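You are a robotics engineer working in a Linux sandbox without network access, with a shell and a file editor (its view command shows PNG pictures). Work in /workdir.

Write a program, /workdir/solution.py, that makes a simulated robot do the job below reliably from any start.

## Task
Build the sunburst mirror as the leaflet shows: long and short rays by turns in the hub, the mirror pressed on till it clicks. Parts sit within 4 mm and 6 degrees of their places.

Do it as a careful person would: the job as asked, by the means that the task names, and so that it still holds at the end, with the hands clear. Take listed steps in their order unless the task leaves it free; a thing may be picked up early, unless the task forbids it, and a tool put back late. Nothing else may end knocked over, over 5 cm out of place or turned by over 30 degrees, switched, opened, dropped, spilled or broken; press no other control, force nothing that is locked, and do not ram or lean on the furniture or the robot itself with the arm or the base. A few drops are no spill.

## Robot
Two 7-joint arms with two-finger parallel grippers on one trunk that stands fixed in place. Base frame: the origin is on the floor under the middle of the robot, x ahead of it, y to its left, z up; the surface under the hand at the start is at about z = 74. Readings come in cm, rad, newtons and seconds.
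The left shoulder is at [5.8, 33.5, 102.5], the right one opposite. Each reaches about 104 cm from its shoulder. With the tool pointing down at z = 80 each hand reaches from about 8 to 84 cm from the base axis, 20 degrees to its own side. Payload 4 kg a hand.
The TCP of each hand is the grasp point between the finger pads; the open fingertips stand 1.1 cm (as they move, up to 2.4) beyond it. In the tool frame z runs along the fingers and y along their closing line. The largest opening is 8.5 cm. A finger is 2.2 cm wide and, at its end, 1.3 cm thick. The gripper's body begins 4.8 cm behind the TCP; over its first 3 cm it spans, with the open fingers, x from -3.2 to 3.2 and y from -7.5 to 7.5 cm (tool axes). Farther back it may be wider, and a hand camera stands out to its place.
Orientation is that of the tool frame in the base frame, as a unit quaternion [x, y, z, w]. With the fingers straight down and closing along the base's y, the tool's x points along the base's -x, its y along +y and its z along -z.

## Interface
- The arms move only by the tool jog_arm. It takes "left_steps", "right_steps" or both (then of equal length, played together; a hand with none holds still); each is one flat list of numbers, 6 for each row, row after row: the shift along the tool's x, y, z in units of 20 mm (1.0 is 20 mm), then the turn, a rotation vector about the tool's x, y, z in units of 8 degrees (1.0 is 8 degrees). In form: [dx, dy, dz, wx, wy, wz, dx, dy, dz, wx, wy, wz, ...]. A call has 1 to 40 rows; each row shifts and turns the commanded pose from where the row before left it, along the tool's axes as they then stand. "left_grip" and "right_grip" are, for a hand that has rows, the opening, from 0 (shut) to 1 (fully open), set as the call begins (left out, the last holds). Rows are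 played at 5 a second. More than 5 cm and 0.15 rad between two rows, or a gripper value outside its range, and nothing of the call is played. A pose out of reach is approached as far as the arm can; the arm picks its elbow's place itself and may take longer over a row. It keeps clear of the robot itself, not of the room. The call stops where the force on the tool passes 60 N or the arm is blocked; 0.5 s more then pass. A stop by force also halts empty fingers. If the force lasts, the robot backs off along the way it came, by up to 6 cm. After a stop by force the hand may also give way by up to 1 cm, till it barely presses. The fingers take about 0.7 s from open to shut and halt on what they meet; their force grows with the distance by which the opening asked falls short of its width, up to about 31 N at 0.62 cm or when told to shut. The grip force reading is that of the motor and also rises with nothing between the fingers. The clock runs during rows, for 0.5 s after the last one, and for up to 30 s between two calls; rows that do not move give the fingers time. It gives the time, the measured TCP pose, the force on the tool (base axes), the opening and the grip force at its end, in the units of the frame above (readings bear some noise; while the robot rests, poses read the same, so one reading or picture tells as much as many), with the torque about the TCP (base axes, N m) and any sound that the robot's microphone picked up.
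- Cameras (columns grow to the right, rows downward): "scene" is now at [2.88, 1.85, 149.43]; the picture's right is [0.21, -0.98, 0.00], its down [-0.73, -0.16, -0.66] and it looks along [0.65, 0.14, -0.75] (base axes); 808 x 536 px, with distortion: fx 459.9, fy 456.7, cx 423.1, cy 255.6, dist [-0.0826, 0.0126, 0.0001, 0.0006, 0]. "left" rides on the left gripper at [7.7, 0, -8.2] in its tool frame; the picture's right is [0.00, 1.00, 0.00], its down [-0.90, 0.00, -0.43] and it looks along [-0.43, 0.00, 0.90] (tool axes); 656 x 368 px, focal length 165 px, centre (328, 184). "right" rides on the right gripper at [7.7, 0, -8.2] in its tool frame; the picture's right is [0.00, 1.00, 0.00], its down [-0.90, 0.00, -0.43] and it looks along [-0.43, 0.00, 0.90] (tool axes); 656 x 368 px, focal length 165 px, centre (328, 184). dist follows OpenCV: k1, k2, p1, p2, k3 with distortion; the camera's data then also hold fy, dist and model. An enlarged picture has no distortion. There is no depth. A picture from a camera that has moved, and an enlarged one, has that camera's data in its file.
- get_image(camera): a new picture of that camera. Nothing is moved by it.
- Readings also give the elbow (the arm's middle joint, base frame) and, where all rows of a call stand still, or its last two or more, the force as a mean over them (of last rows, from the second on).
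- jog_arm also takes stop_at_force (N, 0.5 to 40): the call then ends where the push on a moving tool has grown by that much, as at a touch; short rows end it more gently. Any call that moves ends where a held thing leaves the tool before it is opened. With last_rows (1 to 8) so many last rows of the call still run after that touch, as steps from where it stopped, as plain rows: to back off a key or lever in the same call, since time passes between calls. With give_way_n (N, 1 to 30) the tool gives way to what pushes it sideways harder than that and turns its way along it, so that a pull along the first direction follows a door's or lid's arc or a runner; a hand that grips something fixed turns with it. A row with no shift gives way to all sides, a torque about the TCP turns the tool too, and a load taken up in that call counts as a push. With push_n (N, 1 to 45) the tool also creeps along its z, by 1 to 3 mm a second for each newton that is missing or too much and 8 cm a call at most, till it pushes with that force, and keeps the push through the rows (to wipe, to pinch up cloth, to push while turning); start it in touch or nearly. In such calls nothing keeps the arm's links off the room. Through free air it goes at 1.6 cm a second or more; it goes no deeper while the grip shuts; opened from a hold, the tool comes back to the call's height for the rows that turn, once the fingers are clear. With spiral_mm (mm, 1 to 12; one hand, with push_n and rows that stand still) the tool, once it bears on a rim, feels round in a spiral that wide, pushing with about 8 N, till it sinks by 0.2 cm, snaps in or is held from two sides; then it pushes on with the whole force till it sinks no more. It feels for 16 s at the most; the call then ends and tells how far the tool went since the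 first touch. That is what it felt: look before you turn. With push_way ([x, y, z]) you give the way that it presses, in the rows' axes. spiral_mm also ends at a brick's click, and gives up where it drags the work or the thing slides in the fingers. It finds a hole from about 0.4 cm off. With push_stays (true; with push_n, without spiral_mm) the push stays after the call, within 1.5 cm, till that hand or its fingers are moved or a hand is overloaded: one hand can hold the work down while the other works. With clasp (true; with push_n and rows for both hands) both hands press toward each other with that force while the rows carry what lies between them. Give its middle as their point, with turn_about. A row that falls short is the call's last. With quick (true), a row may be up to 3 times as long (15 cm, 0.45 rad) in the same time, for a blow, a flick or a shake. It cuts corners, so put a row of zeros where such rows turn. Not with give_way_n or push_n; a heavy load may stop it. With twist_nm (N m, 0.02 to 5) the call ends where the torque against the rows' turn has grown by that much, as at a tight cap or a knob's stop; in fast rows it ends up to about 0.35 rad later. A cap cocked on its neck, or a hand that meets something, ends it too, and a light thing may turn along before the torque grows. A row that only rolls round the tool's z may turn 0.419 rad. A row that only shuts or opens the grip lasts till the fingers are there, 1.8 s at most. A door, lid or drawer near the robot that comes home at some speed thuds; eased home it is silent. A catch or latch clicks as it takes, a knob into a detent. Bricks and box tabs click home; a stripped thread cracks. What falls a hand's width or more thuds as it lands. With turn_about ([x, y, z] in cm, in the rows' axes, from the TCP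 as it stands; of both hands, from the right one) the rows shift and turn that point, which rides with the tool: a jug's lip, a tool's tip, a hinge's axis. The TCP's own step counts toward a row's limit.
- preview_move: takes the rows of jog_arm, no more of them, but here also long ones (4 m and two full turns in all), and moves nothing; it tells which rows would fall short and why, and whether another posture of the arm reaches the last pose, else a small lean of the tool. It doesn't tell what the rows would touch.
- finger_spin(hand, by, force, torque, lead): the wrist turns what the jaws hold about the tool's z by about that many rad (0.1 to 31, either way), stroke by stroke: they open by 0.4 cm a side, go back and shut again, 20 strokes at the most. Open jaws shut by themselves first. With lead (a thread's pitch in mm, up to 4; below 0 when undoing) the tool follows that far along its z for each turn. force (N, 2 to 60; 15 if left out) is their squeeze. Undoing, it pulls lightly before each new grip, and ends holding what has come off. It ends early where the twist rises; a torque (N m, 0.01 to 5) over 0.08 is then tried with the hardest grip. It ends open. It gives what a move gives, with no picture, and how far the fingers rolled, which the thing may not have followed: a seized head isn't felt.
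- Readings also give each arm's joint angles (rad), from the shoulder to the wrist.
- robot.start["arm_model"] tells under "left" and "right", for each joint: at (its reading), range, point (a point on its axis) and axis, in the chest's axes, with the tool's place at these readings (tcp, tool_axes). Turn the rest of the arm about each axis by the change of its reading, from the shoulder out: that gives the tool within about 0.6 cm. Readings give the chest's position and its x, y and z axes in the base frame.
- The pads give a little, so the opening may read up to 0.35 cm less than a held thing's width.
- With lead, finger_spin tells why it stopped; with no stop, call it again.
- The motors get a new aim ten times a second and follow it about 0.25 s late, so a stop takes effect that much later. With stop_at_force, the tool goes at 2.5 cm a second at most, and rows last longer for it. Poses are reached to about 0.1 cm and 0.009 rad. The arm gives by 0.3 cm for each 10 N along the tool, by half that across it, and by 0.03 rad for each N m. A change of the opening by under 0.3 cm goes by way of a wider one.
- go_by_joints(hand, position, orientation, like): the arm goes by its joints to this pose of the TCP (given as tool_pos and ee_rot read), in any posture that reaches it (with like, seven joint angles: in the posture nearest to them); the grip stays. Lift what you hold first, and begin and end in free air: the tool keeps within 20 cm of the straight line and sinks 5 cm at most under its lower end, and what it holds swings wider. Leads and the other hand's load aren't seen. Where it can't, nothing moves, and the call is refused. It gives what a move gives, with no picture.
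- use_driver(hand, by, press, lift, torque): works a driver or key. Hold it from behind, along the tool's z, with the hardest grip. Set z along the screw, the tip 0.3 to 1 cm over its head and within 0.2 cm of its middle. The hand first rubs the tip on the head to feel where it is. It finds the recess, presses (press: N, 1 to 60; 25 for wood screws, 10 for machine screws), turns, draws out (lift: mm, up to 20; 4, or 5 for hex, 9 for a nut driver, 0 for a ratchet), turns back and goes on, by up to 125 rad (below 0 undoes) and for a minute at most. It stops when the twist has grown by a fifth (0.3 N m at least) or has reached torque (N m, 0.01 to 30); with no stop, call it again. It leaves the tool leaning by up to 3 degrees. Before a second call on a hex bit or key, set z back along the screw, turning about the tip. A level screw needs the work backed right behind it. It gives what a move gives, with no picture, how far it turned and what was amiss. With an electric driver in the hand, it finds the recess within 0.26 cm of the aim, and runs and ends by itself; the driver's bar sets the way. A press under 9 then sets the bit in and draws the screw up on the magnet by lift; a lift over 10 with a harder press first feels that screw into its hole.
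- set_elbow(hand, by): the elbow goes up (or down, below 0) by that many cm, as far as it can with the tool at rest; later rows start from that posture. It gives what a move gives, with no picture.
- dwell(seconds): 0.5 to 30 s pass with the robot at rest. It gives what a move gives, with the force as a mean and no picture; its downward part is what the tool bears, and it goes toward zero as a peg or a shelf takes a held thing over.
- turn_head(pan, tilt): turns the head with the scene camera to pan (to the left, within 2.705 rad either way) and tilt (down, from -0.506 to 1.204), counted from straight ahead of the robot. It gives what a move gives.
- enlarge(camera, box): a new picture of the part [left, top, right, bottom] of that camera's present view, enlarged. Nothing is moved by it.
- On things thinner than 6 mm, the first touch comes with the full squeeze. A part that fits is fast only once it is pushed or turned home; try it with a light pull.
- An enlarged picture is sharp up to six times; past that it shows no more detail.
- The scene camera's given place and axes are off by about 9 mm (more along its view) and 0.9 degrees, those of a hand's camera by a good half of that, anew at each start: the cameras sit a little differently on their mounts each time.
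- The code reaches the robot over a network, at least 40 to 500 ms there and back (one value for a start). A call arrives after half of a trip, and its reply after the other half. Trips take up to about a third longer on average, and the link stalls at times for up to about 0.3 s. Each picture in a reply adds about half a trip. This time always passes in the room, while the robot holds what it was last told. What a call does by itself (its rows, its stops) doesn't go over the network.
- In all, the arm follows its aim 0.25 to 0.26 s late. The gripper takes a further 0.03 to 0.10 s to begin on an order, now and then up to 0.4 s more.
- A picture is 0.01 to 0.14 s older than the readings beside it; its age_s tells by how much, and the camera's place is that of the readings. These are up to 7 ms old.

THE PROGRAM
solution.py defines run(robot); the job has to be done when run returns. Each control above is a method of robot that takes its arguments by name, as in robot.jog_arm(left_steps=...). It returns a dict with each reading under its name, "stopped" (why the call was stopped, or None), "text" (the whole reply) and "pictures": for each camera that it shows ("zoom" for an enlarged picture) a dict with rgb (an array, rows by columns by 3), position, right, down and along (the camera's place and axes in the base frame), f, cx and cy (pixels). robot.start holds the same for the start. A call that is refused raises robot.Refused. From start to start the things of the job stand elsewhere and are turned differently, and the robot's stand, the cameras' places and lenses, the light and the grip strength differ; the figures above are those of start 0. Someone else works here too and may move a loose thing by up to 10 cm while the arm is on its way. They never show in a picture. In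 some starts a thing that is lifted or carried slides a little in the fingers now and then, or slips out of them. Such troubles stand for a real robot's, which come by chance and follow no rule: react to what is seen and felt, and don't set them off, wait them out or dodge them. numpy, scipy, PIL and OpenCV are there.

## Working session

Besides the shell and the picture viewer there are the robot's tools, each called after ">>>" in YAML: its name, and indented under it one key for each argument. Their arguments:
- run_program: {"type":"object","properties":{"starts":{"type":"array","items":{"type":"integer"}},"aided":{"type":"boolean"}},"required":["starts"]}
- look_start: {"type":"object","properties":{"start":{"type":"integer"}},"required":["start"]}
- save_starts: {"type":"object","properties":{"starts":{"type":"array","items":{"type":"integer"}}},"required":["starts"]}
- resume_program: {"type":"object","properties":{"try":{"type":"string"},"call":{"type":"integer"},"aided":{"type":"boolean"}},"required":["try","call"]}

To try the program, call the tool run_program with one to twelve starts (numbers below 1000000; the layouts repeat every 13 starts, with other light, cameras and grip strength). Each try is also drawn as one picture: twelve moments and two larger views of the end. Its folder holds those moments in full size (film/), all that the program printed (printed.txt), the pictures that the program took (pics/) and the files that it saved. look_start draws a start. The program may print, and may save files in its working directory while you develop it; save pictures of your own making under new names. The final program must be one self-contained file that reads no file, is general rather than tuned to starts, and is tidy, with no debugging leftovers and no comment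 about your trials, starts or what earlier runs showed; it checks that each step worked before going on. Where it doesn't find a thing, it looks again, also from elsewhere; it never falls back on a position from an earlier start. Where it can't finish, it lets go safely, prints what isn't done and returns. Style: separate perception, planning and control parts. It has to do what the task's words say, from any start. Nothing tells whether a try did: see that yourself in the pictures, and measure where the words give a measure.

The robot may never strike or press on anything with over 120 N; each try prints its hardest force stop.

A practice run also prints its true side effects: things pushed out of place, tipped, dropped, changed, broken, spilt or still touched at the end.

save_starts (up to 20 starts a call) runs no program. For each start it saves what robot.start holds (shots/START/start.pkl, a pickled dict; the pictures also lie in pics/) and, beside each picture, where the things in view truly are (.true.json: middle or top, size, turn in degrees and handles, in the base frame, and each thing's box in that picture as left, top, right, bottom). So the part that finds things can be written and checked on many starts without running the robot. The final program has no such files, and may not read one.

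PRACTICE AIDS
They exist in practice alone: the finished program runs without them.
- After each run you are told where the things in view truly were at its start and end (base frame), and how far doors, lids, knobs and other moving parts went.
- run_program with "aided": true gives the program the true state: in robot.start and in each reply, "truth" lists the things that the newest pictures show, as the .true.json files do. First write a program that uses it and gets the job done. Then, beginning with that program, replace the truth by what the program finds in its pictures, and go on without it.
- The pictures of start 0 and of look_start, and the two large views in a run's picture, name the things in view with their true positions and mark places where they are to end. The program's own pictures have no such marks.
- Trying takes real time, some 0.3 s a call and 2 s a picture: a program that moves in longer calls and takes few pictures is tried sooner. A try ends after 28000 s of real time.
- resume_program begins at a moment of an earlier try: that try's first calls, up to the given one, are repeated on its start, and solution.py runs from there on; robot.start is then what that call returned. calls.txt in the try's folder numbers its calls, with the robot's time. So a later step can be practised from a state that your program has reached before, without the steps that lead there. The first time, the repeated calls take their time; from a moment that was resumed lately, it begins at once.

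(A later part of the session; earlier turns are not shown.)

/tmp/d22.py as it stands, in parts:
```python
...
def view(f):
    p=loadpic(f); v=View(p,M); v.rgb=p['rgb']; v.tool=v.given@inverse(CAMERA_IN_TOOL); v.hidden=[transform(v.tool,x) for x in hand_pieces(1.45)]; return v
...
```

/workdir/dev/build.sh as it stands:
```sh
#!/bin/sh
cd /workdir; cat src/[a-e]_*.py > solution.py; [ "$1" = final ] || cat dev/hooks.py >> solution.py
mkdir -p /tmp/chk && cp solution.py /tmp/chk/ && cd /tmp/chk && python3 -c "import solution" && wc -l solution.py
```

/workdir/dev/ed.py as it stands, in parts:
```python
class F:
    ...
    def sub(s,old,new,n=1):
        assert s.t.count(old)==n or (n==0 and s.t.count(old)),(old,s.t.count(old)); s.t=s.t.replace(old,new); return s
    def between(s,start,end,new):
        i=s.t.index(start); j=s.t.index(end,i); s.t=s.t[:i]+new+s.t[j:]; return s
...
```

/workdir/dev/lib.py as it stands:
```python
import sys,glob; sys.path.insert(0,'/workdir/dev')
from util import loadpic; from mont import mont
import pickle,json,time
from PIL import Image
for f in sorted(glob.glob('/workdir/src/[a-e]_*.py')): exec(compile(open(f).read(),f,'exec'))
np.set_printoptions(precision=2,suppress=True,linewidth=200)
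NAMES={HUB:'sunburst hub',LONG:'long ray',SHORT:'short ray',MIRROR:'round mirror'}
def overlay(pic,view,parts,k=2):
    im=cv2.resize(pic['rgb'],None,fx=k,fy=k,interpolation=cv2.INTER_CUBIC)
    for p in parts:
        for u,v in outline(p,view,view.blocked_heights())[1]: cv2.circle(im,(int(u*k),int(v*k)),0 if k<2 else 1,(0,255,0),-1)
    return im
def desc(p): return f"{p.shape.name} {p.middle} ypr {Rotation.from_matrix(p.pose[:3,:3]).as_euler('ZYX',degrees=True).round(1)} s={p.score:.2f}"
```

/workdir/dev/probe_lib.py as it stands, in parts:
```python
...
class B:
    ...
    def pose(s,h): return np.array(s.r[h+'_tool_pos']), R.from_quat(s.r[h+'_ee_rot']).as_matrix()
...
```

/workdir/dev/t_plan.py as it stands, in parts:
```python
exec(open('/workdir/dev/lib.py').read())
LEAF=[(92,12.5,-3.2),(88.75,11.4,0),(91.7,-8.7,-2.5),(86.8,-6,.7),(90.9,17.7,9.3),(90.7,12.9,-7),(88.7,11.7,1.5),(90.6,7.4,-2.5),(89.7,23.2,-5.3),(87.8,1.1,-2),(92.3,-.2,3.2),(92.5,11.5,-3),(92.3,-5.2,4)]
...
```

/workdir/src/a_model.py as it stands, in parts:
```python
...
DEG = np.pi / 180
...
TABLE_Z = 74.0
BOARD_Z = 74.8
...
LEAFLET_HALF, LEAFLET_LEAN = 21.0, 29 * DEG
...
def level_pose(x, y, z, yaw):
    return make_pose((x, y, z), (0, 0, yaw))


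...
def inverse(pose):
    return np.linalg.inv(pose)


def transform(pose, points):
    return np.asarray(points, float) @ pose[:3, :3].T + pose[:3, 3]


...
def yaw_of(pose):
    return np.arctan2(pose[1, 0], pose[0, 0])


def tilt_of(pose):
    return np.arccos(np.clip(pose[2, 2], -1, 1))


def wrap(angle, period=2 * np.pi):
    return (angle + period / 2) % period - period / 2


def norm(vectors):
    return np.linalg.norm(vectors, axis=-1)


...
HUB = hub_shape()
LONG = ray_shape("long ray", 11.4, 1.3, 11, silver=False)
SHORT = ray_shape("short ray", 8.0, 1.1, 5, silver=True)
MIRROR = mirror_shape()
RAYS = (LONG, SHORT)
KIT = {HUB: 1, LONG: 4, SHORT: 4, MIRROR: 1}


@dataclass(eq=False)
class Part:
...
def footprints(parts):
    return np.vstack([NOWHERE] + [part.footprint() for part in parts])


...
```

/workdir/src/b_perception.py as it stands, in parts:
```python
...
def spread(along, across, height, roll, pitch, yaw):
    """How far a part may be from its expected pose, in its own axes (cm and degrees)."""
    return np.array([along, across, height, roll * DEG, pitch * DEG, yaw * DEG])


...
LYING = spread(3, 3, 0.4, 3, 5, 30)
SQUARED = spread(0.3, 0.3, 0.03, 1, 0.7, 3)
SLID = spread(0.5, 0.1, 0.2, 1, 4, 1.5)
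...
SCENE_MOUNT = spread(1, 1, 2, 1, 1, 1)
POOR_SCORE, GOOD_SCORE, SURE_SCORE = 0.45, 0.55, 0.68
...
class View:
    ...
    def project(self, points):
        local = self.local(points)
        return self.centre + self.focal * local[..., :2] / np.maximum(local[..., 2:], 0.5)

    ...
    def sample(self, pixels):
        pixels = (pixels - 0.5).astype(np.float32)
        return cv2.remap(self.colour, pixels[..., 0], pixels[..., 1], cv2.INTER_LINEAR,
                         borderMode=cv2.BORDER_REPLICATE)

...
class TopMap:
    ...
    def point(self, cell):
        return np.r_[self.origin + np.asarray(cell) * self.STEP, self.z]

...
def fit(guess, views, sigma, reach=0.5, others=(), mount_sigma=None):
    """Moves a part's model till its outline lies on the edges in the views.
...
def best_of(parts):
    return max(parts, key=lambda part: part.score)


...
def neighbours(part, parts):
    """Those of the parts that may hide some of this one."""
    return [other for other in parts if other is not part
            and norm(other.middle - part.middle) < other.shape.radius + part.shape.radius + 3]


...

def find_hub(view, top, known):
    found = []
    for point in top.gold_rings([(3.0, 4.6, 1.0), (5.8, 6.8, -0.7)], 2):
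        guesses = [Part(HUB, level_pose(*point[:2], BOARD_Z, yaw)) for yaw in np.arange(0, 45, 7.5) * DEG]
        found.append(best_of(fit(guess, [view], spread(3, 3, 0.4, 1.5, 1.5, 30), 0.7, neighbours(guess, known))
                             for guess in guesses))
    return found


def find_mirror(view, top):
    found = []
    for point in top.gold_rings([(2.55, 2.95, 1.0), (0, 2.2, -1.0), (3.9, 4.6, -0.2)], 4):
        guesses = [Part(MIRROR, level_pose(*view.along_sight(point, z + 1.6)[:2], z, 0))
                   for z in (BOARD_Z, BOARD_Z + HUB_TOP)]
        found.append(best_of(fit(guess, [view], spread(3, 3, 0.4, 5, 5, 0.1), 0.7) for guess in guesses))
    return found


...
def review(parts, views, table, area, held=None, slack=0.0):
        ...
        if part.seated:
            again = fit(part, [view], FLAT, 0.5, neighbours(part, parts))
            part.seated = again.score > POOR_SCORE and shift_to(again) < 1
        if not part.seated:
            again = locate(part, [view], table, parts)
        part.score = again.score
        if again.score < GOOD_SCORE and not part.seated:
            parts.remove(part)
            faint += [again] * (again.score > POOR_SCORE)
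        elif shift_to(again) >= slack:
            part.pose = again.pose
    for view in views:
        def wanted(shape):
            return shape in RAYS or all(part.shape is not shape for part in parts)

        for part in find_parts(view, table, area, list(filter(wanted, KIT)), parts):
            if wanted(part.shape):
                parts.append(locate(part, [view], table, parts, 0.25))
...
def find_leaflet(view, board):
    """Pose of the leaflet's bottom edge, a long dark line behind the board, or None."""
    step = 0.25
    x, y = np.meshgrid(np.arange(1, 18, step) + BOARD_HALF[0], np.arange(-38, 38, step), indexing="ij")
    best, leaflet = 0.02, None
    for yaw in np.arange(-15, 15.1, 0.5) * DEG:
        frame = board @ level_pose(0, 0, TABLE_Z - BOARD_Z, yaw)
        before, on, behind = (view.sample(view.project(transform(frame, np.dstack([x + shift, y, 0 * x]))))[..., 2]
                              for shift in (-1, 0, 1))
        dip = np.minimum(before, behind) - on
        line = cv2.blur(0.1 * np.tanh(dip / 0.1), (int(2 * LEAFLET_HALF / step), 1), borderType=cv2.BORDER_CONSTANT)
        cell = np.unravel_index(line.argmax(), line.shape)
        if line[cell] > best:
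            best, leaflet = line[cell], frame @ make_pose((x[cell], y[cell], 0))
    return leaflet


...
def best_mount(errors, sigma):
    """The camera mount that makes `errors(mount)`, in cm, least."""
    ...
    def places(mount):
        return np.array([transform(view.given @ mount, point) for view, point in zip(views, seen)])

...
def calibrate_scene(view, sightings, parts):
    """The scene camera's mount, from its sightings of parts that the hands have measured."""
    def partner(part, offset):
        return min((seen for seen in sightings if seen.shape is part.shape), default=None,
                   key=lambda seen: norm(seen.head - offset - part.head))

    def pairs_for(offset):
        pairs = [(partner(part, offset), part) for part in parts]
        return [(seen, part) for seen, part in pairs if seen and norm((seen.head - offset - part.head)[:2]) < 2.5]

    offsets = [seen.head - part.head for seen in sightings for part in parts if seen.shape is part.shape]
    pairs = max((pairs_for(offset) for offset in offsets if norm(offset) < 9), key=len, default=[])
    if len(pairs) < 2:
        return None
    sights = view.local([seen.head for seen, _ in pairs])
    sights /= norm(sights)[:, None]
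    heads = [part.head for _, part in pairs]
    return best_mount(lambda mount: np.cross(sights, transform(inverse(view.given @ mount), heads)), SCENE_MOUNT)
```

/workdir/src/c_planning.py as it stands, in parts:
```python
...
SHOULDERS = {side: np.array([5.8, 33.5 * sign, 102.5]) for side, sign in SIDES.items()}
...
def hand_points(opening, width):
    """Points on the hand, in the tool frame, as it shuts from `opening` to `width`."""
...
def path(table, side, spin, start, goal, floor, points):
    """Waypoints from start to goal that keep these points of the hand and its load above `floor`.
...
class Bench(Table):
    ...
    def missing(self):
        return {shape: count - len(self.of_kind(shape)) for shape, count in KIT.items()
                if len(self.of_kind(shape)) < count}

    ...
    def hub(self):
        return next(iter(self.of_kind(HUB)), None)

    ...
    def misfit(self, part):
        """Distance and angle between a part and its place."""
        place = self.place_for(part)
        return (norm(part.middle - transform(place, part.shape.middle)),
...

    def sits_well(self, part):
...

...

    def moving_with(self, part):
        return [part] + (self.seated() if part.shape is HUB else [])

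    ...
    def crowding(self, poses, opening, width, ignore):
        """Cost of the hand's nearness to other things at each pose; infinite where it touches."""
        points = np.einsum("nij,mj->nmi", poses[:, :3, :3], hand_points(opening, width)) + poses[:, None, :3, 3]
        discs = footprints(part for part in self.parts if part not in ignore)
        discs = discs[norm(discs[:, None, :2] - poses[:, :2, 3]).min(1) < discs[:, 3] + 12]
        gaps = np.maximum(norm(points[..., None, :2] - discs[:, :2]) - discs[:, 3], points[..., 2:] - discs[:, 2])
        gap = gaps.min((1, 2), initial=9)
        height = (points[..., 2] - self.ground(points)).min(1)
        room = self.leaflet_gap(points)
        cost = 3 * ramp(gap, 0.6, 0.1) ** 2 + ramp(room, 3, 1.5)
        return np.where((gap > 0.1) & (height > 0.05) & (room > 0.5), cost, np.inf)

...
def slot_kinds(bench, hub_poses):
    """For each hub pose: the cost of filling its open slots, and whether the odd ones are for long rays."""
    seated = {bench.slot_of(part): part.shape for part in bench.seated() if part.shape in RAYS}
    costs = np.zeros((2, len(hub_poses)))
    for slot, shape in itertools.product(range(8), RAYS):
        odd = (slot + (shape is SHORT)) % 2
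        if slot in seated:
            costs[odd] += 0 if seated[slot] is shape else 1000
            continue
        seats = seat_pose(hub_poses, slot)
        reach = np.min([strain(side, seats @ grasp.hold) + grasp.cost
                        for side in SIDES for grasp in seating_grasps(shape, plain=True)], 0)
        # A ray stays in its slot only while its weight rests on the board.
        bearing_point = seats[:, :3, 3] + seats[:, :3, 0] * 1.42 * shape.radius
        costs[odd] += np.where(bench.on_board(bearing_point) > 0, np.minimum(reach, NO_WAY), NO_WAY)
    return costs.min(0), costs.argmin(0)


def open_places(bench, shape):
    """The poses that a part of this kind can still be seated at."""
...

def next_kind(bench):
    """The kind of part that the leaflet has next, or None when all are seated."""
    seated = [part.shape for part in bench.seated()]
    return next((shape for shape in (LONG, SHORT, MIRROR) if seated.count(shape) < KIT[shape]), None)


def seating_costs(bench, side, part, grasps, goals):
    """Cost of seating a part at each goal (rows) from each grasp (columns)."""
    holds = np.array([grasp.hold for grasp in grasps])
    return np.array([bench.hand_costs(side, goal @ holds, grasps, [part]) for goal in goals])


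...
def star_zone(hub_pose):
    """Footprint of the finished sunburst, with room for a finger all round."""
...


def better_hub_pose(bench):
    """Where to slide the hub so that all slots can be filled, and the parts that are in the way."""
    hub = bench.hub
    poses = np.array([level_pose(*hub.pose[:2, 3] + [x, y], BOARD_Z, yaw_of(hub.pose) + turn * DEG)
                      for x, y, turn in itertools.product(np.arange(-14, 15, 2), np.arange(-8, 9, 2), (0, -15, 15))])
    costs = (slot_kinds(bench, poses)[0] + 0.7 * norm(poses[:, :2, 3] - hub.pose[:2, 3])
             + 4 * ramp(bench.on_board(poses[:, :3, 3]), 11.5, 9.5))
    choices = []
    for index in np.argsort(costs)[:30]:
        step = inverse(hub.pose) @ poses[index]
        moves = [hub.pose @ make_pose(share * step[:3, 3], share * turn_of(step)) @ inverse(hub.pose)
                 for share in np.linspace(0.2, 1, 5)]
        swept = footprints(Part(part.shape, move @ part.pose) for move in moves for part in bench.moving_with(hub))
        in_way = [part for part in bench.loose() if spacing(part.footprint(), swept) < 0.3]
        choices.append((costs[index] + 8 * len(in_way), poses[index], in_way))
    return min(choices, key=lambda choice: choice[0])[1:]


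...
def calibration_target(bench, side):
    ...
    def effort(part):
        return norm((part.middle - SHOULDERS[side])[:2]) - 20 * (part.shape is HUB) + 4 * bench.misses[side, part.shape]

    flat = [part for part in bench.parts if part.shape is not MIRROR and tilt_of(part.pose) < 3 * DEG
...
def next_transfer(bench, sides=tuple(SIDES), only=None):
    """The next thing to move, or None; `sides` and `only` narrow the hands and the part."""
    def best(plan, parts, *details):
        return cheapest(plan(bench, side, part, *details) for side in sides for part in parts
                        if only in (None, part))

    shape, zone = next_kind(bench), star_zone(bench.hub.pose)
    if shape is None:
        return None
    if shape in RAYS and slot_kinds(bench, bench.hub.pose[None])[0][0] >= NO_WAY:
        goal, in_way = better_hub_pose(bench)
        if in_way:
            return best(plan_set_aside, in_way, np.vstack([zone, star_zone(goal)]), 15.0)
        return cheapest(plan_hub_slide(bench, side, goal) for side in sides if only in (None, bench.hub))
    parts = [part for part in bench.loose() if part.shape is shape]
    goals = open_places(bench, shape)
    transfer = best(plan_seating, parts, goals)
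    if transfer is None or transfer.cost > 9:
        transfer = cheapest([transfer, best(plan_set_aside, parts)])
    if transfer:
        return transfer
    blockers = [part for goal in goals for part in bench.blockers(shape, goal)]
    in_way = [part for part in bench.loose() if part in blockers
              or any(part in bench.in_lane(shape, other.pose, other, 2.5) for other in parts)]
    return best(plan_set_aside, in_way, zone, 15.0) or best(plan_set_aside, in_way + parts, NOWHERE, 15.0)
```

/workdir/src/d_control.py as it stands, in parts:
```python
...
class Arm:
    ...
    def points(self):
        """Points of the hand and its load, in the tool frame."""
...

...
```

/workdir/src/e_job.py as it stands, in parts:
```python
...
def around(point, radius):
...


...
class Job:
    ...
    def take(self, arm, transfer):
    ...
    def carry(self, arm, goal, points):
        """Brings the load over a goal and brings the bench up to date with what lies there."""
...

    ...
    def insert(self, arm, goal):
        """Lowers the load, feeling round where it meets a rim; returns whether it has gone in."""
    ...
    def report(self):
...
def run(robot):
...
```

```bash
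cd /workdir && cat src/e_job.py; cat dev/hooks.py; cat dev/ed.py
```

```text
# ======================================================================================
# The job
# ======================================================================================

TABLE_MIDDLE = np.array([70.0, 8.0, TABLE_Z])
MAX_STEPS, MAX_SETBACKS_IN_A_ROW, MAX_DEAD_ENDS = 50, 12, 3
SCENE_SLACK = 0.7       # the scene camera overrules a hand's measurement only beyond this
HOVER = 1.45            # over its place, where a part just clears the hub
HOME = {LONG: 0.55, SHORT: 0.55, MIRROR: 0.42}      # a part that stops higher has met a rim
FEELING_RADII = (0.12, 0.25)


def around(point, radius):
    return at_height(circle(radius, 12, point[:2]), point[2])


def close_up(part):
    """Points that frame a part, with room for it to have slid."""
    return np.vstack([around(end, 1.0) for end in part.ends] + part.pieces())


def tiles(area, columns, rows=1, overlap=7.0):
    """Overlapping pieces of an area, each large enough to hold any part that is near it."""
    low, high = np.asarray(area)
    size = (high - low) / [rows, columns]
    return [(np.maximum(low + size * cell - overlap, low), np.minimum(low + size * (cell + 1) + overlap, high))
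            for cell in np.array(list(np.ndindex(rows, columns)))]


class Job:
    """Looks, moves one part, checks it and looks again, till the mirror is on."""

    def __init__(self, robot):
        self.link = Link(robot)
        self.head = Head(self.link)
        self.bench = Bench(level_pose(*TABLE_MIDDLE[:2], BOARD_Z, 0))
        self.arms = {side: Arm(self.link, side, self.bench) for side in SIDES}
        self.uncalibrated = list(SIDES)
        self.landmarks = []     # parts as the hands saw them, till the scene camera is set by them
        self.aligned = False
        self.dead_ends = 0

    def build(self):
        setbacks = 0
        for _ in range(MAX_STEPS):
            try:
                self.park()
                if not self.step():
                    return
                setbacks = 0
            except Setback as setback:
                print(f"Setback: {setback}.")
                self.recover()
                setbacks += 1
                if setbacks == MAX_SETBACKS_IN_A_ROW:
                    return

    def step(self):
        """Does the next thing that is to be done; returns whether to go on."""
        bench = self.bench
        if not self.aligned:
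            self.get_bearings()
        self.survey()
        if self.link.clicked:
            return False
        transfer = next_transfer(bench) if bench.hub else None
        if transfer:
            self.perform(transfer)
        else:
            self.dead_ends += 1
            self.look_closer()
        return self.dead_ends < MAX_DEAD_ENDS

    # ----- Looking -----

    def review(self, views, held=None, slack=0.0, area=None):
        review(self.bench.parts, views, self.bench, area or self.bench.area, held, slack)
        self.bench.recount()

    def find_board(self):
        """Finds the board and the leaflet, with the head turned further where need be."""
        bench, found = self.bench, False
        for aside in (0, 20, -20):
            middle = TABLE_MIDDLE + [0, aside, 0]
            self.head.face(middle)
            area = (middle[:2] - [28, 60], middle[:2] + [28, 60])
            board = find_board(self.head.look(area), area)
            if board is not None:
                behind = self.head.look((board[:2, 3] + [10, -38], board[:2, 3] + [36, 38]))
                bench.board, bench.leaflet, found = board, find_leaflet(behind, board), True
                if bench.leaflet is not None:
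                    return
        if not found:
            raise Setback("the board is not in sight")

    def get_bearings(self):
        """Finds the board and sets all three cameras right."""
        bench = self.bench
        self.find_board()
        for side in list(self.uncalibrated):
            bench.parts.clear()
            self.review([self.head.look(tile) for tile in tiles(bench.area, 2)])
            self.calibrate(self.arms[side])
            self.uncalibrated.remove(side)
            self.park()
        bench.parts.clear()
        views = [self.head.look(tile) for tile in tiles(bench.area, 2)]
        self.review(views)
        mount = calibrate_scene(views[0], bench.parts, [part for part in self.landmarks if tilt_of(part.pose) < 0.01])
        if mount is None:
            self.uncalibrated, self.landmarks = list(SIDES), []
            raise Setback("the cameras do not agree")
        self.head.camera.mount = mount
        self.find_board()
        bench.parts.clear()
        self.aligned = True

    def calibrate(self, arm):
        """Finds how a hand's camera sits, from views all round one part."""
        bench = self.bench
        target = calibration_target(bench, arm.side)
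        if target is None:
            raise Setback("no part is in sight")
        shape, middle = target.shape, target.middle
        bench.misses[arm.side, shape] += 1

        def sight(pose, radius, within):
            arm.travel(pose, bench.skyline() + 3)
            view = arm.look(around(middle, radius))
            parts = find_parts(view, bench, (middle[:2] - 20, middle[:2] + 20), [shape])
            part = min(parts, key=lambda part: norm(part.middle - middle), default=None)
            if part is None or norm(part.middle - middle) > within:
                raise Setback(f"the {shape.name} is not where it was seen")
            return view, part

        arm.grip(FULL_OPENING)
        overview, target = sight(overview_pose(arm.side, middle), 19, 15)
        # The height at which the part seems to lie shows how far the camera is off along its view.
        depth_error = (middle[2] - target.middle[2]) / overview.pose[2, 2]
        arm.camera.mount = overview.mount @ make_pose((0, 0, depth_error))
        middle = target.middle + depth_error * overview.pose[:3, 2]
        close = [sight(pose, shape.radius + 3, 4) for pose in calibration_poses(arm.side, middle)]
        target = calibrate_hand(*zip(*close, (overview, target)))
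        if target.score < 0.7:
            raise Setback(f"the views of the {shape.name} do not agree")
        arm.camera.mount = overview.mount
        self.landmarks = [part for part in self.landmarks if norm(part.middle - target.middle) > 2] + [target]
        review(self.landmarks, [overview], bench, (middle[:2] - 25, middle[:2] + 25), target, 0.5)

    def survey(self):
        """Checks all parts with the scene camera, and searches for those that are missing."""
        bench = self.bench
        self.review([self.head.look(tile) for tile in tiles(bench.area, 2)], slack=SCENE_SLACK)
        if bench.missing:
            self.search()
        for shape, count in KIT.items():
            for surplus in sorted(bench.of_kind(shape), key=lambda part: -part.score)[count:]:
                bench.parts.remove(surplus)

    def search(self):
        """Looks closer and farther out with the scene camera, then with the hands from above."""
        bench = self.bench
        self.find_board()
        low, high = bench.area
        wide = (low - [0, 18], high + [8, 18])
        for tile in tiles(wide, 4, 2):
            if bench.missing:
                self.review([self.head.look(tile)], slack=SCENE_SLACK, area=wide)
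        for side, sign in SIDES.items():
            for x, y in ((-9, 8), (-9, 28), (7, 28), (7, 8)):
                if bench.missing:
                    self.inspect(self.arms[side], transform(bench.board, (x, sign * y, 0)))
            self.park()

    def look_closer(self):
        """Measures each loose part with the nearer hand's camera."""
        for part in self.bench.loose():
            self.inspect(self.arms[nearer_side(part.middle)], part.middle)
            self.park()

    def inspect(self, arm, point):
        """Measures all that lies round a point from above."""
        arm.travel(overview_pose(arm.side, point), self.bench.skyline() + 2)
        arm.grip(FULL_OPENING)
        self.review([arm.look(around(point, 15))])

    def watch_load(self, arm):
        """Checks in a close view how the load lies in the hand."""
        part = arm.load
        part.pose = arm.aim @ inverse(arm.hold)
        view = arm.look(close_up(part))
        part.pose = view.tool @ inverse(arm.hold)
        seen = follow_held(part, view, neighbours(part, self.bench.parts))
        if seen.score < POOR_SCORE:
            raise Setback(f"the {part.shape.name} has shifted in the fingers")
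        part.pose, arm.hold = seen.pose, inverse(seen.pose) @ view.tool

    # ----- Handling -----

    def perform(self, transfer):
        bench, arm = self.bench, self.arms[transfer.side]
        try:
            transfer = self.approach(arm, transfer)
            self.take(arm, transfer)
            if transfer.part.shape is HUB:
                self.slide_hub(arm, transfer.goal)
            elif transfer.seat:
                self.seat(arm, transfer.goal)
            else:
                self.lay_down(arm, transfer.goal)
        except Setback:
            bench.misses[arm.side, transfer.grasp] += 1
            raise

    def over(self, arm, pose):
        """The tool pose, raised till the hand and its load clear all parts."""
        return within_reach(arm.side, above(pose, arm.points, self.bench.skyline(arm.load) + 1))

    def go_over(self, arm, pose):
        arm.travel(self.over(arm, pose), self.bench.skyline(arm.load) + 1)

    def approach(self, arm, transfer):
        """Measures a part from two places; returns the transfer as planned anew."""
        bench, part = self.bench, transfer.part
        arm.grip(bench.widest_opening(transfer.hover, transfer.grasp.opening))
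        arm.travel(self.over(arm, vantage(bench, arm.side, transfer.approach)), bench.skyline() + 2)
        first = arm.look(around(part.middle, part.shape.radius + 6))
        self.review([first])
        part = bench.nearest(part.shape, part.middle, 3)
        if part is None or bench.hub is None:
            raise Setback(f"the {transfer.part.shape.name} is not where it was seen")
        transfer = self.replan(arm, part)
        for _ in range(2):
            self.go_over(arm, transfer.hover)
            second = arm.look(around(part.middle, part.shape.radius + 1.5))
            seen = locate(part, [second, first], bench, bench.parts, 0.4)
            if seen.score < POOR_SCORE:
                bench.parts.remove(part)
                raise Setback(f"the {part.shape.name} has moved")
            part.pose = seen.pose
            transfer = self.replan(arm, part)
            if norm(turn_of(inverse(arm.aim) @ transfer.hover)) < 0.5:
                break
        return transfer

    def replan(self, arm, part):
        transfer = next_transfer(self.bench, [arm.side], part)
        if transfer is None:
            raise Setback(f"the plan for the {part.shape.name} does not stand a closer look")
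        return transfer

    def take(self, arm, transfer):
        part, grasp, goal = transfer.part, transfer.grasp, transfer.approach
        arm.grasp = grasp
        arm.grip(grasp.opening)
        self.go_over(arm, goal)
        if arm.lower(goal) > 0.35:
            raise Setback(f"the fingers met something beside the {part.shape.name}")
        arm.grip(0)
        if abs(arm.opening - grasp.width) > 0.35:
            raise Setback(f"the fingers did not close on the {part.shape.name}")
        view = arm.look(close_up(part))
        squared = goal @ inverse(grasp.hold)
        undisturbed = np.allclose(squared, part.pose) and tilt_of(part.pose) < 0.5 * DEG
        pushed = shifted(squared, (view.tool - goal)[:3, 3] * [1, 1, 0])
        seen = best_of(fit(Part(part.shape, pose), [view], FLAT if undisturbed else SQUARED, 0.3,
                           neighbours(part, self.bench.parts)) for pose in (squared, pushed))
        if seen.score < POOR_SCORE:
            raise Setback(f"the {part.shape.name} does not lie in the fingers as planned")
        part.pose, part.score = seen.pose, max(seen.score, HELD_SCORE)
        arm.load, arm.hold = part, inverse(seen.pose) @ view.tool
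        self.link.clicked = False

    def carry(self, arm, goal, points):
        """Brings the load over a goal and brings the bench up to date with what lies there."""
        self.go_over(arm, goal @ level_hold(arm.hold))
        self.watch_load(arm)
        self.review([arm.look(points)], held=arm.load)

    def seat(self, arm, goal):
        """Lowers the load into its place on the hub; a mirror is pressed till it clicks."""
        bench, part = self.bench, arm.load
        self.carry(arm, goal, np.vstack([around(bench.hub.middle, 7), around(transform(goal, part.shape.middle), 7)]))
        if bench.hub is None:
            raise Setback("the hub is not where it was seen")
        if part.shape in RAYS:
            goal = min(open_places(bench, part.shape), key=lambda place: abs(wrap(yaw_of(place) - yaw_of(goal))))
        else:
            goal = bench.place_for(Part(part.shape, goal))
        self.go_over(arm, self.seating_pose(arm, goal, HOVER))
        for _ in range(3):
            goal = self.line_up(arm, goal)
            if self.insert(arm, goal) and (part.shape in RAYS or self.press(arm)):
                break
            arm.rise(0.5)
        else:
            raise Setback(f"the {part.shape.name} does not go in")
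        part.pose = goal
        bench.note_seated(part)
        arm.let_go()
        self.inspect(arm, bench.hub.middle)
        if part.shape in RAYS and bench.hub and not bench.sits_well(part):
            bench.note_seated(part, False)
            raise Setback(f"the {part.shape.name} does not sit well")

    def seating_pose(self, arm, goal, height):
        """The tool pose that holds the load at a height over its place, if the hand can get there."""
        bench, part = self.bench, arm.load
        if bench.in_lane(part.shape, goal, part, 0.15):
            raise Setback(f"the place for the {part.shape.name} is no longer free")
        if not can_seat(bench, arm.side, part, arm.grasp, goal @ arm.hold):
            raise Setback(f"the {part.shape.name} cannot be seated as it lies in the fingers")
        return shifted(goal @ arm.hold, height * UP)

    def line_up(self, arm, goal):
        """Holds the load just over its place, as measured; returns that place."""
        part = arm.load
        for _ in range(3):
            arm.move(self.seating_pose(arm, goal, HOVER), stride=0.7)
            goal = self.measure_place(arm)
            if norm(part.ends - Part(part.shape, goal).ends - HOVER * UP).max() < 0.4:
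                break
        return goal

    def measure_place(self, arm):
        """Measures the load and the hub from one spot; returns the place for the load."""
        bench, hub = self.bench, self.bench.hub
        self.watch_load(arm)
        seen = fit(hub, [arm.look(around(hub.middle, 5.3))], FLAT, 0.3, neighbours(hub, bench.parts))
        if seen.score < GOOD_SCORE:
            raise Setback("the hub has moved")
        bench.move(hub, seen.pose)
        return bench.place_for(arm.load)

    def insert(self, arm, goal):
        """Lowers the load, feeling round where it meets a rim; returns whether it has gone in."""
        part = arm.load

        def is_home():
            self.watch_load(arm)
            return (part.ends - Part(part.shape, goal).ends)[:, 2].max() < HOME[part.shape]

        arm.move(self.seating_pose(arm, goal, HOVER))
        arm.lower(self.seating_pose(arm, goal, -0.1), 3.0, 0.1)
        for radius in FEELING_RADII:
            if is_home():
                return True
            arm.feel_round(radius)
        return is_home()

    def press(self, arm):
        """Presses the mirror down, a little harder each time; returns whether it has clicked."""
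        for force in (10, 18, 28):
            if not self.link.clicked:
                arm.lower(shifted(arm.aim, -1.3 * UP), force, 0.1)
        return self.link.clicked

    def lay_down(self, arm, goal):
        """Lays the load on the board, after a look at whether the spot is free."""
        bench, part = self.bench, arm.load
        for _ in range(4):
            if goal is None:
                break
            self.carry(arm, goal, around(transform(goal, part.shape.middle), part.shape.radius + 4))
            others = footprints(other for other in bench.parts if other is not part)
            pose = above(shifted(goal @ level_hold(arm.hold), -3 * UP), arm.points, BOARD_Z)
            if spacing(Part(part.shape, goal).footprint(), others) > 2 and reachable(arm.side, pose):
                self.go_over(arm, pose)
                if arm.lower(shifted(pose, -0.15 * UP)) < 0.8:
                    part.pose = goal
                    return arm.let_go()
            goal = plan_put_down(bench, arm.side, part, arm.hold)
        raise Setback(f"there is no free spot for the {part.shape.name}")

    def slide_hub(self, arm, goal):
        """Slides the hub by its peg, with the rays that are in it."""
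        bench, hub = self.bench, arm.load
        arm.move(shifted(goal @ arm.hold, 0.03 * UP), stride=0.5, stop_at_force=15)
        bench.move(hub, goal)
        arm.let_go()
        self.inspect(arm, hub.middle)

    def park(self):
        for arm in self.arms.values():
            arm.park(self.bench.skyline() + 2)

    def recover(self):
        """Empties the hands gently and takes them off the work."""
        bench = self.bench
        for arm in self.arms.values():
            if norm(arm.aim[:3, 3] - park_pose(arm.side)[:3, 3]) < 3:
                continue
            part = arm.load
            if part and part.shape is not HUB and not self.link.clicked:
                with suppress(Setback):
                    self.lay_down(arm, plan_put_down(bench, arm.side, part, arm.hold))
            with suppress(Setback):
                if arm.load:
                    arm.lower(shifted(arm.aim, (TABLE_Z - arm.aim[2, 3]) * UP))
                    arm.let_go()
                elif arm.grasp and arm.aim[2, 3] < bench.skyline() + 3:
                    arm.let_go()

    def report(self):
        bench = self.bench
        seated = bench.seated()
        undone = [f"{KIT[shape] - sum(part.shape is shape for part in seated)} x {shape.name} not in place"
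                  for shape in (LONG, SHORT, MIRROR) if sum(part.shape is shape for part in seated) < KIT[shape]]
        undone += [f"{count} x {shape.name} not found" for shape, count in bench.missing.items()]
        if not self.link.clicked:
            undone.append("the mirror has not clicked")
        if undone:
            print("Not done: " + "; ".join(undone) + ".")
        else:
            distance, angle = np.max([bench.misfit(part) for part in seated], 0)
            print(f"Done: the mirror has clicked and all parts sit within {10 * distance:.1f} mm "
                  f"and {angle / DEG:.1f} degrees of their places.")


def run(robot):
    job = Job(robot)
    job.build()
    with suppress(Setback):
        job.park()
    job.report()


# ---------------- development logger ----------------
import pickle as _pk, time as _tm, functools as _ft, traceback as _tb
np.set_printoptions(precision=2,suppress=True,linewidth=200)
_LOG=open('log.txt','w'); _T=[0.0]; _VIEWS=[]; _JOB=[None]
def _log(*a): print(f'{_T[0]:6.1f}',*a,file=_LOG,flush=True)
def _d(p): return f"{p.shape.name[:5]} {p.middle} {Rotation.from_matrix(p.pose[:3,:3]).as_euler('ZYX',degrees=True).round(0)} {p.score:.2f}"
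def _hook(owner,name,after=None,before=None):
    f=owner[name] if isinstance(owner,dict) else getattr(owner,name)
    @_ft.wraps(f)
    def g(*a,**k):
        if before: before(*a,**k)
        r=f(*a,**k)
        if after: after(r,*a,**k)
        return r
    owner.__setitem__(name,g) if isinstance(owner,dict) else setattr(owner,name,g)
def _call(r,s,name,**o):
    _T[0]=r.get('time_s',_T[0])
    ex=[l[:130] for l in r['text'].split('\n') if (name=='jog_arm' or l.startswith('heard')) and not l.startswith(('left','right','chest','head','time')) and 'changed by as much' not in l]
    side='left' if 'left_steps' in o else 'right'
    if ex or name=='jog_arm' and norm(r[side+'_force'])>5 and 'stop_at_force' not in o or name=='go_by_joints': _log('   !',name,side,ex,r.get(side+'_force'))
_hook(Link,'call',_call)
def _settle(s):
    d=s.measured[:3,3]-s.aim[:3,3]; t=norm(turn_of(inverse(s.aim)@s.measured))
    if (norm(d)>0.3 or t>0.025) and not s.reply['stopped']: _log('   drift',s.side,d,round(t,3),'at',s.aim[:3,3],np.array(posture(s.side,s.aim)),s.reading('joint angles'))
_hook(Arm,'settle',before=_settle)
_hook(Arm,'grip',lambda r,s,o:o==0 and _log('  shut',s.opening))
_hook(Arm,'lower',lambda r,s,goal,*a,**k:_log(f'  lower {r:.2f}',a,'stop' if s.reply['stopped'] else ''))
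_vi=View.__init__; _VF=open('views.pks','wb'); _PEND=[]
def _flush():
    for v,pic,mount in _PEND: _pk.dump(dict(pic={**pic,'rgb':cv2.imencode('.png',pic['rgb'])[1]},mount=mount,tool=v.tool,hidden=v.hidden,cast=v.cast),_VF)
    _PEND.clear(); _VF.flush()
def _vinit(s,pic,mount,cast=0.):
    _flush(); _vi(s,pic,mount,cast); s.cast=cast; s.n=len(_VIEWS); _VIEWS.append(0); _PEND.append((s,pic,mount))
View.__init__=_vinit
def _tr(t): return None if t is None else f"{t.side} {_d(t.part)} -> {'seat' if t.seat else 'aside'} {transform(t.goal,t.part.shape.middle)} {yaw_of(t.goal)/DEG:.0f} cost {t.cost:.1f} grasp {t.grasp.approach[:3,3]} x{t.grasp.approach[:3,0]} roll {t.grasp.approach[2,1]:.2f}"
_hook(Job,'perform',before=lambda s,t:_log('PLAN v%d'%len(_VIEWS),_tr(t)))
_hook(Job,'approach',lambda r,s,a,t:_log(' then',_tr(r) if r is None or r.grasp is not t.grasp or r.seat!=t.seat else 'same '+_d(r.part)))
_hook(Job,'take',lambda r,s,a,t:_log('  took v%d'%(len(_VIEWS)-1),a.opening,_d(t.part),'off',(inverse(t.grasp.hold)@a.hold)[:3,3]))
def _fh(r,e,v,*o):
    E=inverse(e.pose)@r.pose; big=norm(r.middle-e.middle)>0.1 or norm(turn_of(E))>2*DEG
    _log(f"  held v{v.n} {r.score:.2f}",('SLID ' if big else '')+f'{E[:3,3]} {turn_of(E)/DEG}')
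_hook(globals(),'follow_held',_fh)
_hook(Job,'measure_place',lambda r,s,a:_log('  hover',(inverse(r)@a.load.pose)[:3,3],'hub',s.bench.hub.middle[:2],f'{yaw_of(s.bench.hub.pose)/DEG:.1f}'))
def _wl(r,s,a,*p):
    if s.bench.hub and __import__('sys')._getframe(2).f_code.co_name=='seat': E=inverse(s.bench.place_for(a.load))@a.load.pose; _log('  bottom',E[:3,3],turn_of(E)/DEG)
_hook(Job,'watch_load',_wl)
_hook(Job,'inspect',lambda r,s,a,pt:_log(' inspect v%d'%(len(_VIEWS)-1),s.bench.hub and [f"{p.shape.name[0].upper() if p.seated else p.shape.name[0]} {s.bench.misfit(p)[0]:.2f} {s.bench.misfit(p)[1]/DEG:.0f} {p.score:.2f}" for p in s.bench.parts if p.shape is not HUB and s.bench.misfit(p)[0]<2]))
_hook(globals(),'calibrate_hand',lambda r,vs,ss:_log('CAL',_d(r),vs[0].mount[:3,3],turn_of(vs[0].mount)/DEG))
_hook(globals(),'calibrate_scene',lambda r,v,s,p:_log('SCENE',len(s),len(p),r is not None and (r[:3,3],turn_of(r)/DEG)))
_rv=review
def review(parts,views,*a,**k):
    old={p:p.middle for p in parts}; _rv(parts,views,*a,**k)
    ch=[('-'+_d(p)) for p in old if p not in parts]+[('+'+_d(p)) for p in parts if p not in old]+[f'~{_d(p)} by {p.middle-old[p]}' for p in parts if p in old and norm(p.middle-old[p])>0.45]
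    if ch and (old or _JOB[0].aligned): _log('  review',[v.n for v in views],'; '.join(ch))
_hook(globals(),'find_leaflet',lambda r,v,b:_log('BOARD',b[:2,3],round(yaw_of(b)/DEG,1),'leaflet',r is not None and (r[:2,3],round(yaw_of(r)/DEG,1))))
_hook(Job,'look_closer',before=lambda s:_log('DEADEND',[_d(p) for p in s.bench.loose()]))
_hook(Job,'search',before=lambda s:_log('SEARCH',{k.name:n for k,n in s.bench.missing.items()}))
_hook(Job,'recover',before=lambda s:_log('SETBACK',_tb.format_exc().strip().split('\n')[-1][-100:]))
_hook(Job,'__init__',lambda r,s,robot:_JOB.__setitem__(0,s))
_run=run
def run(robot):
    if 'scene' not in robot.start.get('pictures',{}) or 'left' not in robot.start['pictures']:
        robot.start['pictures']={c:robot.get_image(camera=c)['pictures'][c] for c in ('left','right','scene')}
    t0=_tm.process_time()
    try: _run(robot)
    finally:
        _log('END cpu',round(_tm.process_time()-t0),'views',len(_VIEWS),'MB',__import__('resource').getrusage(0).ru_maxrss//1000)
        _flush()
class F:
    def __init__(s,n):
        import glob; s.p=glob.glob(f'/workdir/src/{n}_*.py')[0] if len(n)==1 else n; s.t=open(s.p).read()
    def sub(s,old,new,n=1):
        assert s.t.count(old)==n or (n==0 and s.t.count(old)),(old,s.t.count(old)); s.t=s.t.replace(old,new); return s
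    def between(s,start,end,new):
        i=s.t.index(start); j=s.t.index(end,i); s.t=s.t[:i]+new+s.t[j:]; return s
    def __enter__(s): return s
    def __exit__(s,*e):
        if not e[0]: open(s.p,'w').write(s.t)
```

```bash
cd /workdir && cp -r src /tmp/src_bak_023 && awk 'length>110 {print FILENAME":"FNR": "length}' src/*.py; echo; awk 'length>100' src/*.py | wc -l; python3 -m pyflakes --version 2>&1 | head -1; python3 - <<'E'
import ast,re,collections
src=''.join(open(f'/workdir/src/{n}').read() for n in sorted(__import__('os').listdir('/workdir/src')) if n.endswith('.py'))
t=ast.parse(src)
names=[]
for n in ast.walk(t):
    if isinstance(n,(ast.FunctionDef,ast.ClassDef)): names.append(n.name)
for n in t.body:
    if isinstance(n,ast.Assign):
        for x in ast.walk(n.targets[0]):
            if isinstance(x,ast.Name): names.append(x.id)
for n in set(names):
    c=len(re.findall(r'\b'+n+r'\b',src))
    if c<2: print('unused',n)
print([n.name for n in ast.walk(t) if isinstance(n,ast.FunctionDef) and not ast.get_docstring(n) and len(n.body)>4])
E
ls /workdir; cat dev/sb.sh dev/lg.sh
```

```text
src/b_perception.py:352: 111
src/b_perception.py:438: 115
src/b_perception.py:441: 116
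src/b_perception.py:502: 114
src/b_perception.py:511: 113
src/c_planning.py:316: 112
src/c_planning.py:319: 114
src/c_planning.py:499: 117
src/c_planning.py:507: 115
src/c_planning.py:527: 120
src/e_job.py:28: 111
src/e_job.py:111: 118
src/e_job.py:285: 118
src/e_job.py:289: 113
src/e_job.py:410: 113

70
python3.13: No module named pyflakes
['hub_shape', '__init__', '__init__', '__init__', '__init__', '__init__', 'take', 'report', 'sight']
__pycache__
dev
pics
runs
shots
solution.py
src
start0
#!/bin/sh
# sb.sh RUN : each setback with what was seen round it
for d in /workdir/runs/$1_start*; do
grep -v drift $d/log.txt | grep -E "PLAN|SETBACK|review|SLID|DEADEND|SEARCH|took|!" | grep -v go_by_joints | grep -B${B:-1} -A1 -E "SETBACK|DEADEND|SEARCH" | sed -E "s/ +/ /g; s/\[ /[/g; s/ \]/]/g; s/ -?0\. -?0\.\]/]/g; s/<run_path>.Setback: //; s/ x\[.*roll/ roll/; s/^/${d##*start}/" | cut -c1-${W:-170}; done
#!/bin/sh
# lg.sh RUN_start [from to] : compact log
f=/workdir/runs/$1/log.txt
awk -v a=${2:-0} -v b=${3:-99999} '$1>=a && $1<=b' $f | grep -v ' drift ' | grep -v 'lower 0.00 ()' | grep -v ' then same' | grep -Ev 'held v[0-9]+ 0\.[789][0-9] \[' | sed -E 's/ +/ /g; s/\[ /[/g; s/ \]/]/g; s/-?0\. -?0\.\]/]/g; s/ x\[.*roll/ roll/' | cut -c1-${W:-230}
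```

```bash
cd /workdir && cat > /tmp/tidy.py <<'E'
import sys; sys.path.insert(0,'/workdir/dev')
from ed import F
with F('b') as f:
    f.sub('''        guesses = [Part(HUB, level_pose(*point[:2], BOARD_Z, yaw)) for yaw in np.arange(0, 45, 7.5) * DEG]
        found.append(best_of(fit(guess, [view], spread(3, 3, 0.4, 1.5, 1.5, 30), 0.7, neighbours(guess, known))
                             for guess in guesses))
''','''        guesses = [Part(HUB, level_pose(*point[:2], BOARD_Z, yaw)) for yaw in np.arange(0, 45, 7.5) * DEG]
        found.append(best_of(fit(guess, [view], HUB_LYING, 0.7, neighbours(guess, known))
                             for guess in guesses))
''')
    f.sub('fit(guess, [view], spread(3, 3, 0.4, 5, 5, 0.1), 0.7)','fit(guess, [view], MIRROR_LYING, 0.7)')
    f.sub('''SQUARED = spread(''','''HUB_LYING = spread(3, 3, 0.4, 1.5, 1.5, 30)
MIRROR_LYING = spread(3, 3, 0.4, 5, 5, 0.1)
SQUARED = spread(''')
    f.sub('''            faint += [again] * (again.score > POOR_SCORE)
''','''            if again.score > POOR_SCORE:
                faint.append(again)
''')
    f.between('''    best, leaflet = 0.02, None''','''        cell = np.unravel_index(line.argmax()''','''    best, leaflet, width = 0.02, None, int(2 * LEAFLET_HALF / step)
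    for yaw in np.arange(-15, 15.1, 0.5) * DEG:
        frame = board @ level_pose(0, 0, TABLE_Z - BOARD_Z, yaw)
        grids = [transform(frame, np.dstack([x + shift, y, 0 * x])) for shift in (-1, 0, 1)]
        before, on, behind = (view.sample(view.project(grid))[..., 2] for grid in grids)
        dip = np.minimum(before, behind) - on
        line = cv2.blur(0.1 * np.tanh(dip / 0.1), (width, 1), borderType=cv2.BORDER_CONSTANT)
''')
    f.sub('''        return [(seen, part) for seen, part in pairs if seen and norm((seen.head - offset - part.head)[:2]) < 2.5]
''','''        return [(seen, part) for seen, part in pairs
                if seen and norm((seen.head - offset - part.head)[:2]) < 2.5]
''')
    f.sub('''    return best_mount(lambda mount: np.cross(sights, transform(inverse(view.given @ mount), heads)), SCENE_MOUNT)
''','''    return best_mount(lambda mount: np.cross(sights, transform(inverse(view.given @ mount), heads)),
                      SCENE_MOUNT)
''')
    f.sub('''def find_hub(view, top, known):
''','''def find_hub(view, top, known):
    """Candidates for the hub: a broad gold ring with little gold round it."""
''')
    f.sub('''def find_mirror(view, top):
''','''def find_mirror(view, top):
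    """Candidates for the mirror: a thin gold ring, on the board or on the hub."""
''')
with F('c') as f:
    f.between('''        points = np.einsum("nij,mj->nmi", poses''','''        height = (points[..., 2]''','''        points = hand_points(opening, width) @ poses[:, :3, :3].transpose(0, 2, 1) + poses[:, None, :3, 3]
        discs = footprints(part for part in self.parts if part not in ignore)
        discs = discs[norm(discs[:, None, :2] - poses[:, :2, 3]).min(1) < discs[:, 3] + 12]
        beside = norm(points[..., None, :2] - discs[:, :2]) - discs[:, 3]
        gap = np.maximum(beside, points[..., 2:] - discs[:, 2]).min((1, 2), initial=9)
''')
    f.sub('''    poses = np.array([level_pose(*hub.pose[:2, 3] + [x, y], BOARD_Z, yaw_of(hub.pose) + turn * DEG)
                      for x, y, turn in itertools.product(np.arange(-14, 15, 2), np.arange(-8, 9, 2), (0, -15, 15))])
''','''    slides = itertools.product(np.arange(-14, 15, 2), np.arange(-8, 9, 2), (0, -15, 15))
    poses = np.array([level_pose(*hub.pose[:2, 3] + [x, y], BOARD_Z, yaw_of(hub.pose) + turn * DEG)
                      for x, y, turn in slides])
''')
    f.sub('''        swept = footprints(Part(part.shape, move @ part.pose) for move in moves for part in bench.moving_with(hub))
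''','''        swept = footprints(Part(part.shape, move @ part.pose)
                           for move in moves for part in bench.moving_with(hub))
''')
    f.sub('''        return norm((part.middle - SHOULDERS[side])[:2]) - 20 * (part.shape is HUB) + 4 * bench.misses[side, part.shape]
''','''        distance = norm((part.middle - SHOULDERS[side])[:2])
        return distance - 20 * (part.shape is HUB) + 4 * bench.misses[side, part.shape]
''')
    f.sub('''        seated = {bench''','''        seated = {bench''',0) if False else None
    f.sub('''    def moving_with(self, part):''','''    def unseated(self):
        """How many of each kind have yet to be seated, in the leaflet's order."""
        seated = Counter(part.shape for part in self.seated())
        return {shape: KIT[shape] - seated[shape] for shape in ORDER if seated[shape] < KIT[shape]}

    def moving_with(self, part):''')
    f.between('''def next_kind(bench):''','''def seating_costs(''','')
    f.sub('''    shape, zone = next_kind(bench), star_zone(bench.hub.pose)
''','''    shape, zone = next(iter(bench.unseated()), None), star_zone(bench.hub.pose)
''')
with F('a') as f:
    f.sub('''KIT = {HUB: 1, LONG: 4, SHORT: 4, MIRROR: 1}
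''','''KIT = {HUB: 1, LONG: 4, SHORT: 4, MIRROR: 1}
ORDER = (LONG, SHORT, MIRROR)   # the leaflet's steps
''')
with F('e') as f:
    f.sub('''    return [(np.maximum(low + size * cell - overlap, low), np.minimum(low + size * (cell + 1) + overlap, high))
            for cell in np.array(list(np.ndindex(rows, columns)))]
''','''    corners = [low + size * cell for cell in np.ndindex(rows, columns)]
    return [(np.maximum(corner - overlap, low), np.minimum(corner + size + overlap, high))
            for corner in corners]
''')
    f.sub('''        mount = calibrate_scene(views[0], bench.parts, [part for part in self.landmarks if tilt_of(part.pose) < 0.01])
''','''        flat = [part for part in self.landmarks if tilt_of(part.pose) < 0.01]
        mount = calibrate_scene(views[0], bench.parts, flat)
''')
    f.sub('''        self.carry(arm, goal, np.vstack([around(bench.hub.middle, 7), around(transform(goal, part.shape.middle), 7)]))
''','''        lane = around(transform(goal, part.shape.middle), 7)
        self.carry(arm, goal, np.vstack([around(bench.hub.middle, 7), lane]))
''')
    f.sub('''            goal = min(open_places(bench, part.shape), key=lambda place: abs(wrap(yaw_of(place) - yaw_of(goal))))
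''','''            goal = min(open_places(bench, part.shape),
                       key=lambda place: abs(wrap(yaw_of(place) - yaw_of(goal))))
''')
    f.sub('''    def take(self, arm, transfer):
''','''    def take(self, arm, transfer):
        """Shuts the fingers on a part and measures how it lies between them."""
''')
    f.between('''    def report(self):''','''def run(robot):''','''    def report(self):
        """Prints what is not done, or else how well the parts sit."""
        bench = self.bench
        seated = bench.seated() if bench.hub else []
        undone = [f"{count} x {shape.name} not seated" for shape, count in bench.unseated().items()]
        undone += [f"{count} x {shape.name} not found" for shape, count in bench.missing.items()]
        undone += [f"a {part.shape.name} seems {10 * bench.misfit(part)[0]:.1f} mm and "
                   f"{bench.misfit(part)[1] / DEG:.1f} degrees off its place"
                   for part in seated if not bench.sits_well(part)]
        if not self.link.clicked:
            undone.append("the mirror has not clicked")
        if undone:
            print("Not done: " + "; ".join(undone) + ".")
        else:
            distance, angle = np.max([bench.misfit(part) for part in seated], 0)
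            print(f"Done: the mirror has clicked and all parts sit within {10 * distance:.1f} mm "
                  f"and {angle / DEG:.1f} degrees of their places.")


''')
E
python3 /tmp/tidy.py && grep -n next_kind src/*.py dev/*.py; awk 'length>110 {print FILENAME":"FNR": "length}' src/*.py; dev/build.sh; grep -h "^Done\|^Not done" runs/02[123]_start*/printed.txt | sort | uniq -c
```

```text
dev/t_plan.py:36:    return ('OK  ' if next_kind(B) is None else 'FAIL')+f' {time.time()-t0:.0f}s '+' '.join(out)
dev/t_plan2.py:22:    return B,('OK  ' if next_kind(B) is None else 'FAIL')+' '+' '.join(out)
2041 solution.py
      1 Done: the mirror has clicked and all parts sit within 1.3 mm and 0.8 degrees of their places.
      1 Done: the mirror has clicked and all parts sit within 1.3 mm and 1.0 degrees of their places.
      1 Done: the mirror has clicked and all parts sit within 1.3 mm and 1.5 degrees of their places.
      1 Done: the mirror has clicked and all parts sit within 1.3 mm and 2.3 degrees of their places.
      1 Done: the mirror has clicked and all parts sit within 1.4 mm and 1.9 degrees of their places.
      1 Done: the mirror has clicked and all parts sit within 1.5 mm and 1.1 degrees of their places.
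      1 Done: the mirror has clicked and all parts sit within 1.6 mm and 1.0 degrees of their places.
      1 Done: the mirror has clicked and all parts sit within 1.7 mm and 1.5 degrees of their places.
      1 Done: the mirror has clicked and all parts sit within 1.8 mm and 1.0 degrees of their places.
      1 Done: the mirror has clicked and all parts sit within 1.9 mm and 0.9 degrees of their places.
      1 Done: the mirror has clicked and all parts sit within 2.0 mm and 0.8 degrees of their places.
      1 Done: the mirror has clicked and all parts sit within 2.1 mm and 1.2 degrees of their places.
      1 Done: the mirror has clicked and all parts sit within 2.1 mm and 3.3 degrees of their places.
      1 Done: the mirror has clicked and all parts sit within 2.2 mm and 1.6 degrees of their places.
      1 Done: the mirror has clicked and all parts sit within 2.3 mm and 3.3 degrees of their places.
      1 Done: the mirror has clicked and all parts sit within 2.8 mm and 1.9 degrees of their places.
      1 Done: the mirror has clicked and all parts sit within 3.2 mm and 3.6 degrees of their places.
      1 Done: the mirror has clicked and all parts sit within 3.3 mm and 1.8 degrees of their places.
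      1 Done: the mirror has clicked and all parts sit within 4.1 mm and 6.1 degrees of their places.
```

```bash
cd /workdir && sed -i 's/next_kind(B) is None/not B.unseated()/' dev/t_plan.py dev/t_plan2.py && ls runs/023_start43 runs/023_start43/film | head -50; cat runs/023_start43/printed.txt; (time python3 dev/t_plan.py) 2>&1 | cut -c1-120 | tail -18
```

```text
runs/023_start43:
calls.txt
film
film.png
log.txt
pics
printed.txt
solution.py
views.pks

runs/023_start43/film:
00_0s.png
01_28s.png
02_59s.png
03_109s.png
04_150s.png
05_178s.png
06_227s.png
07_287s.png
08_359s.png
09_472s.png
10_590s.png
11_704s.png
Setback: the hub is not where it was seen.
Setback: the short ray cannot be seated as it lies in the fingers.
Done: the mirror has clicked and all parts sit within 2.2 mm and 1.6 degrees of their places.
0 OK   11s lL0 lL0 lL1 lS*3 lL4 lS0 lS0 rS1 lS*7 lS2 lM1
1 OK   6s lL0 lL0 lL0 lL3 lS0 lS1 rS2 lS4 lM1
2 OK   6s lL0 lL0 lL1 rL4 rS0 rS0 rS1 rS*5 rS1 rM1
3 OK   6s lH*0 lL0 lL0 lL0 lL3 lS0 rS0 rS3 rS4 rM1
4 OK   8s lL0 lL0 lL0 rS*4 lL1 lS0 rS1 rS1 lS3 lM1
5 OK   4s lL0 lL0 lL0 lL2 lS0 rS1 lS1 lS3 rM2
6 OK   6s lL0 lL0 lL0 lL2 lS0 lS0 rS1 rS*7 lS0 rM1
7 OK   6s lL0 lL0 lL0 lL1 lS0 lS0 rS1 rS2 rM1
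8 OK   8s lL0 lL0 lL0 lL*10 lL0 lS0 lS0 lS1 lS2 lM1
9 OK   6s lL0 lL0 lL1 lL6 rS0 rS1 lS2 rS7 rM1
10 OK   5s lL0 lL0 lL0 lL2 lS0 rS1 rS5 rS*7 lS0 rM2
11 OK   5s lL0 lL0 lL1 lL6 lS0 lS1 rS2 rS*5 lS0 lM2
12 OK   9s lL0 lL0 lL2 rS*4 lL4 rS0 rS1 rS1 rS4 rM1

real	1m27.562s
user	1m19.304s
sys	0m8.018s
```

```bash
cd /workdir && dev/build.sh final && grep -nE "open\(|pickle|truth|_log|start [0-9]|TODO|debug" solution.py; md5sum solution.py
```

```text
1971 solution.py
c1ef06b4b8c4b53cf9921c520ce84221  solution.py
```

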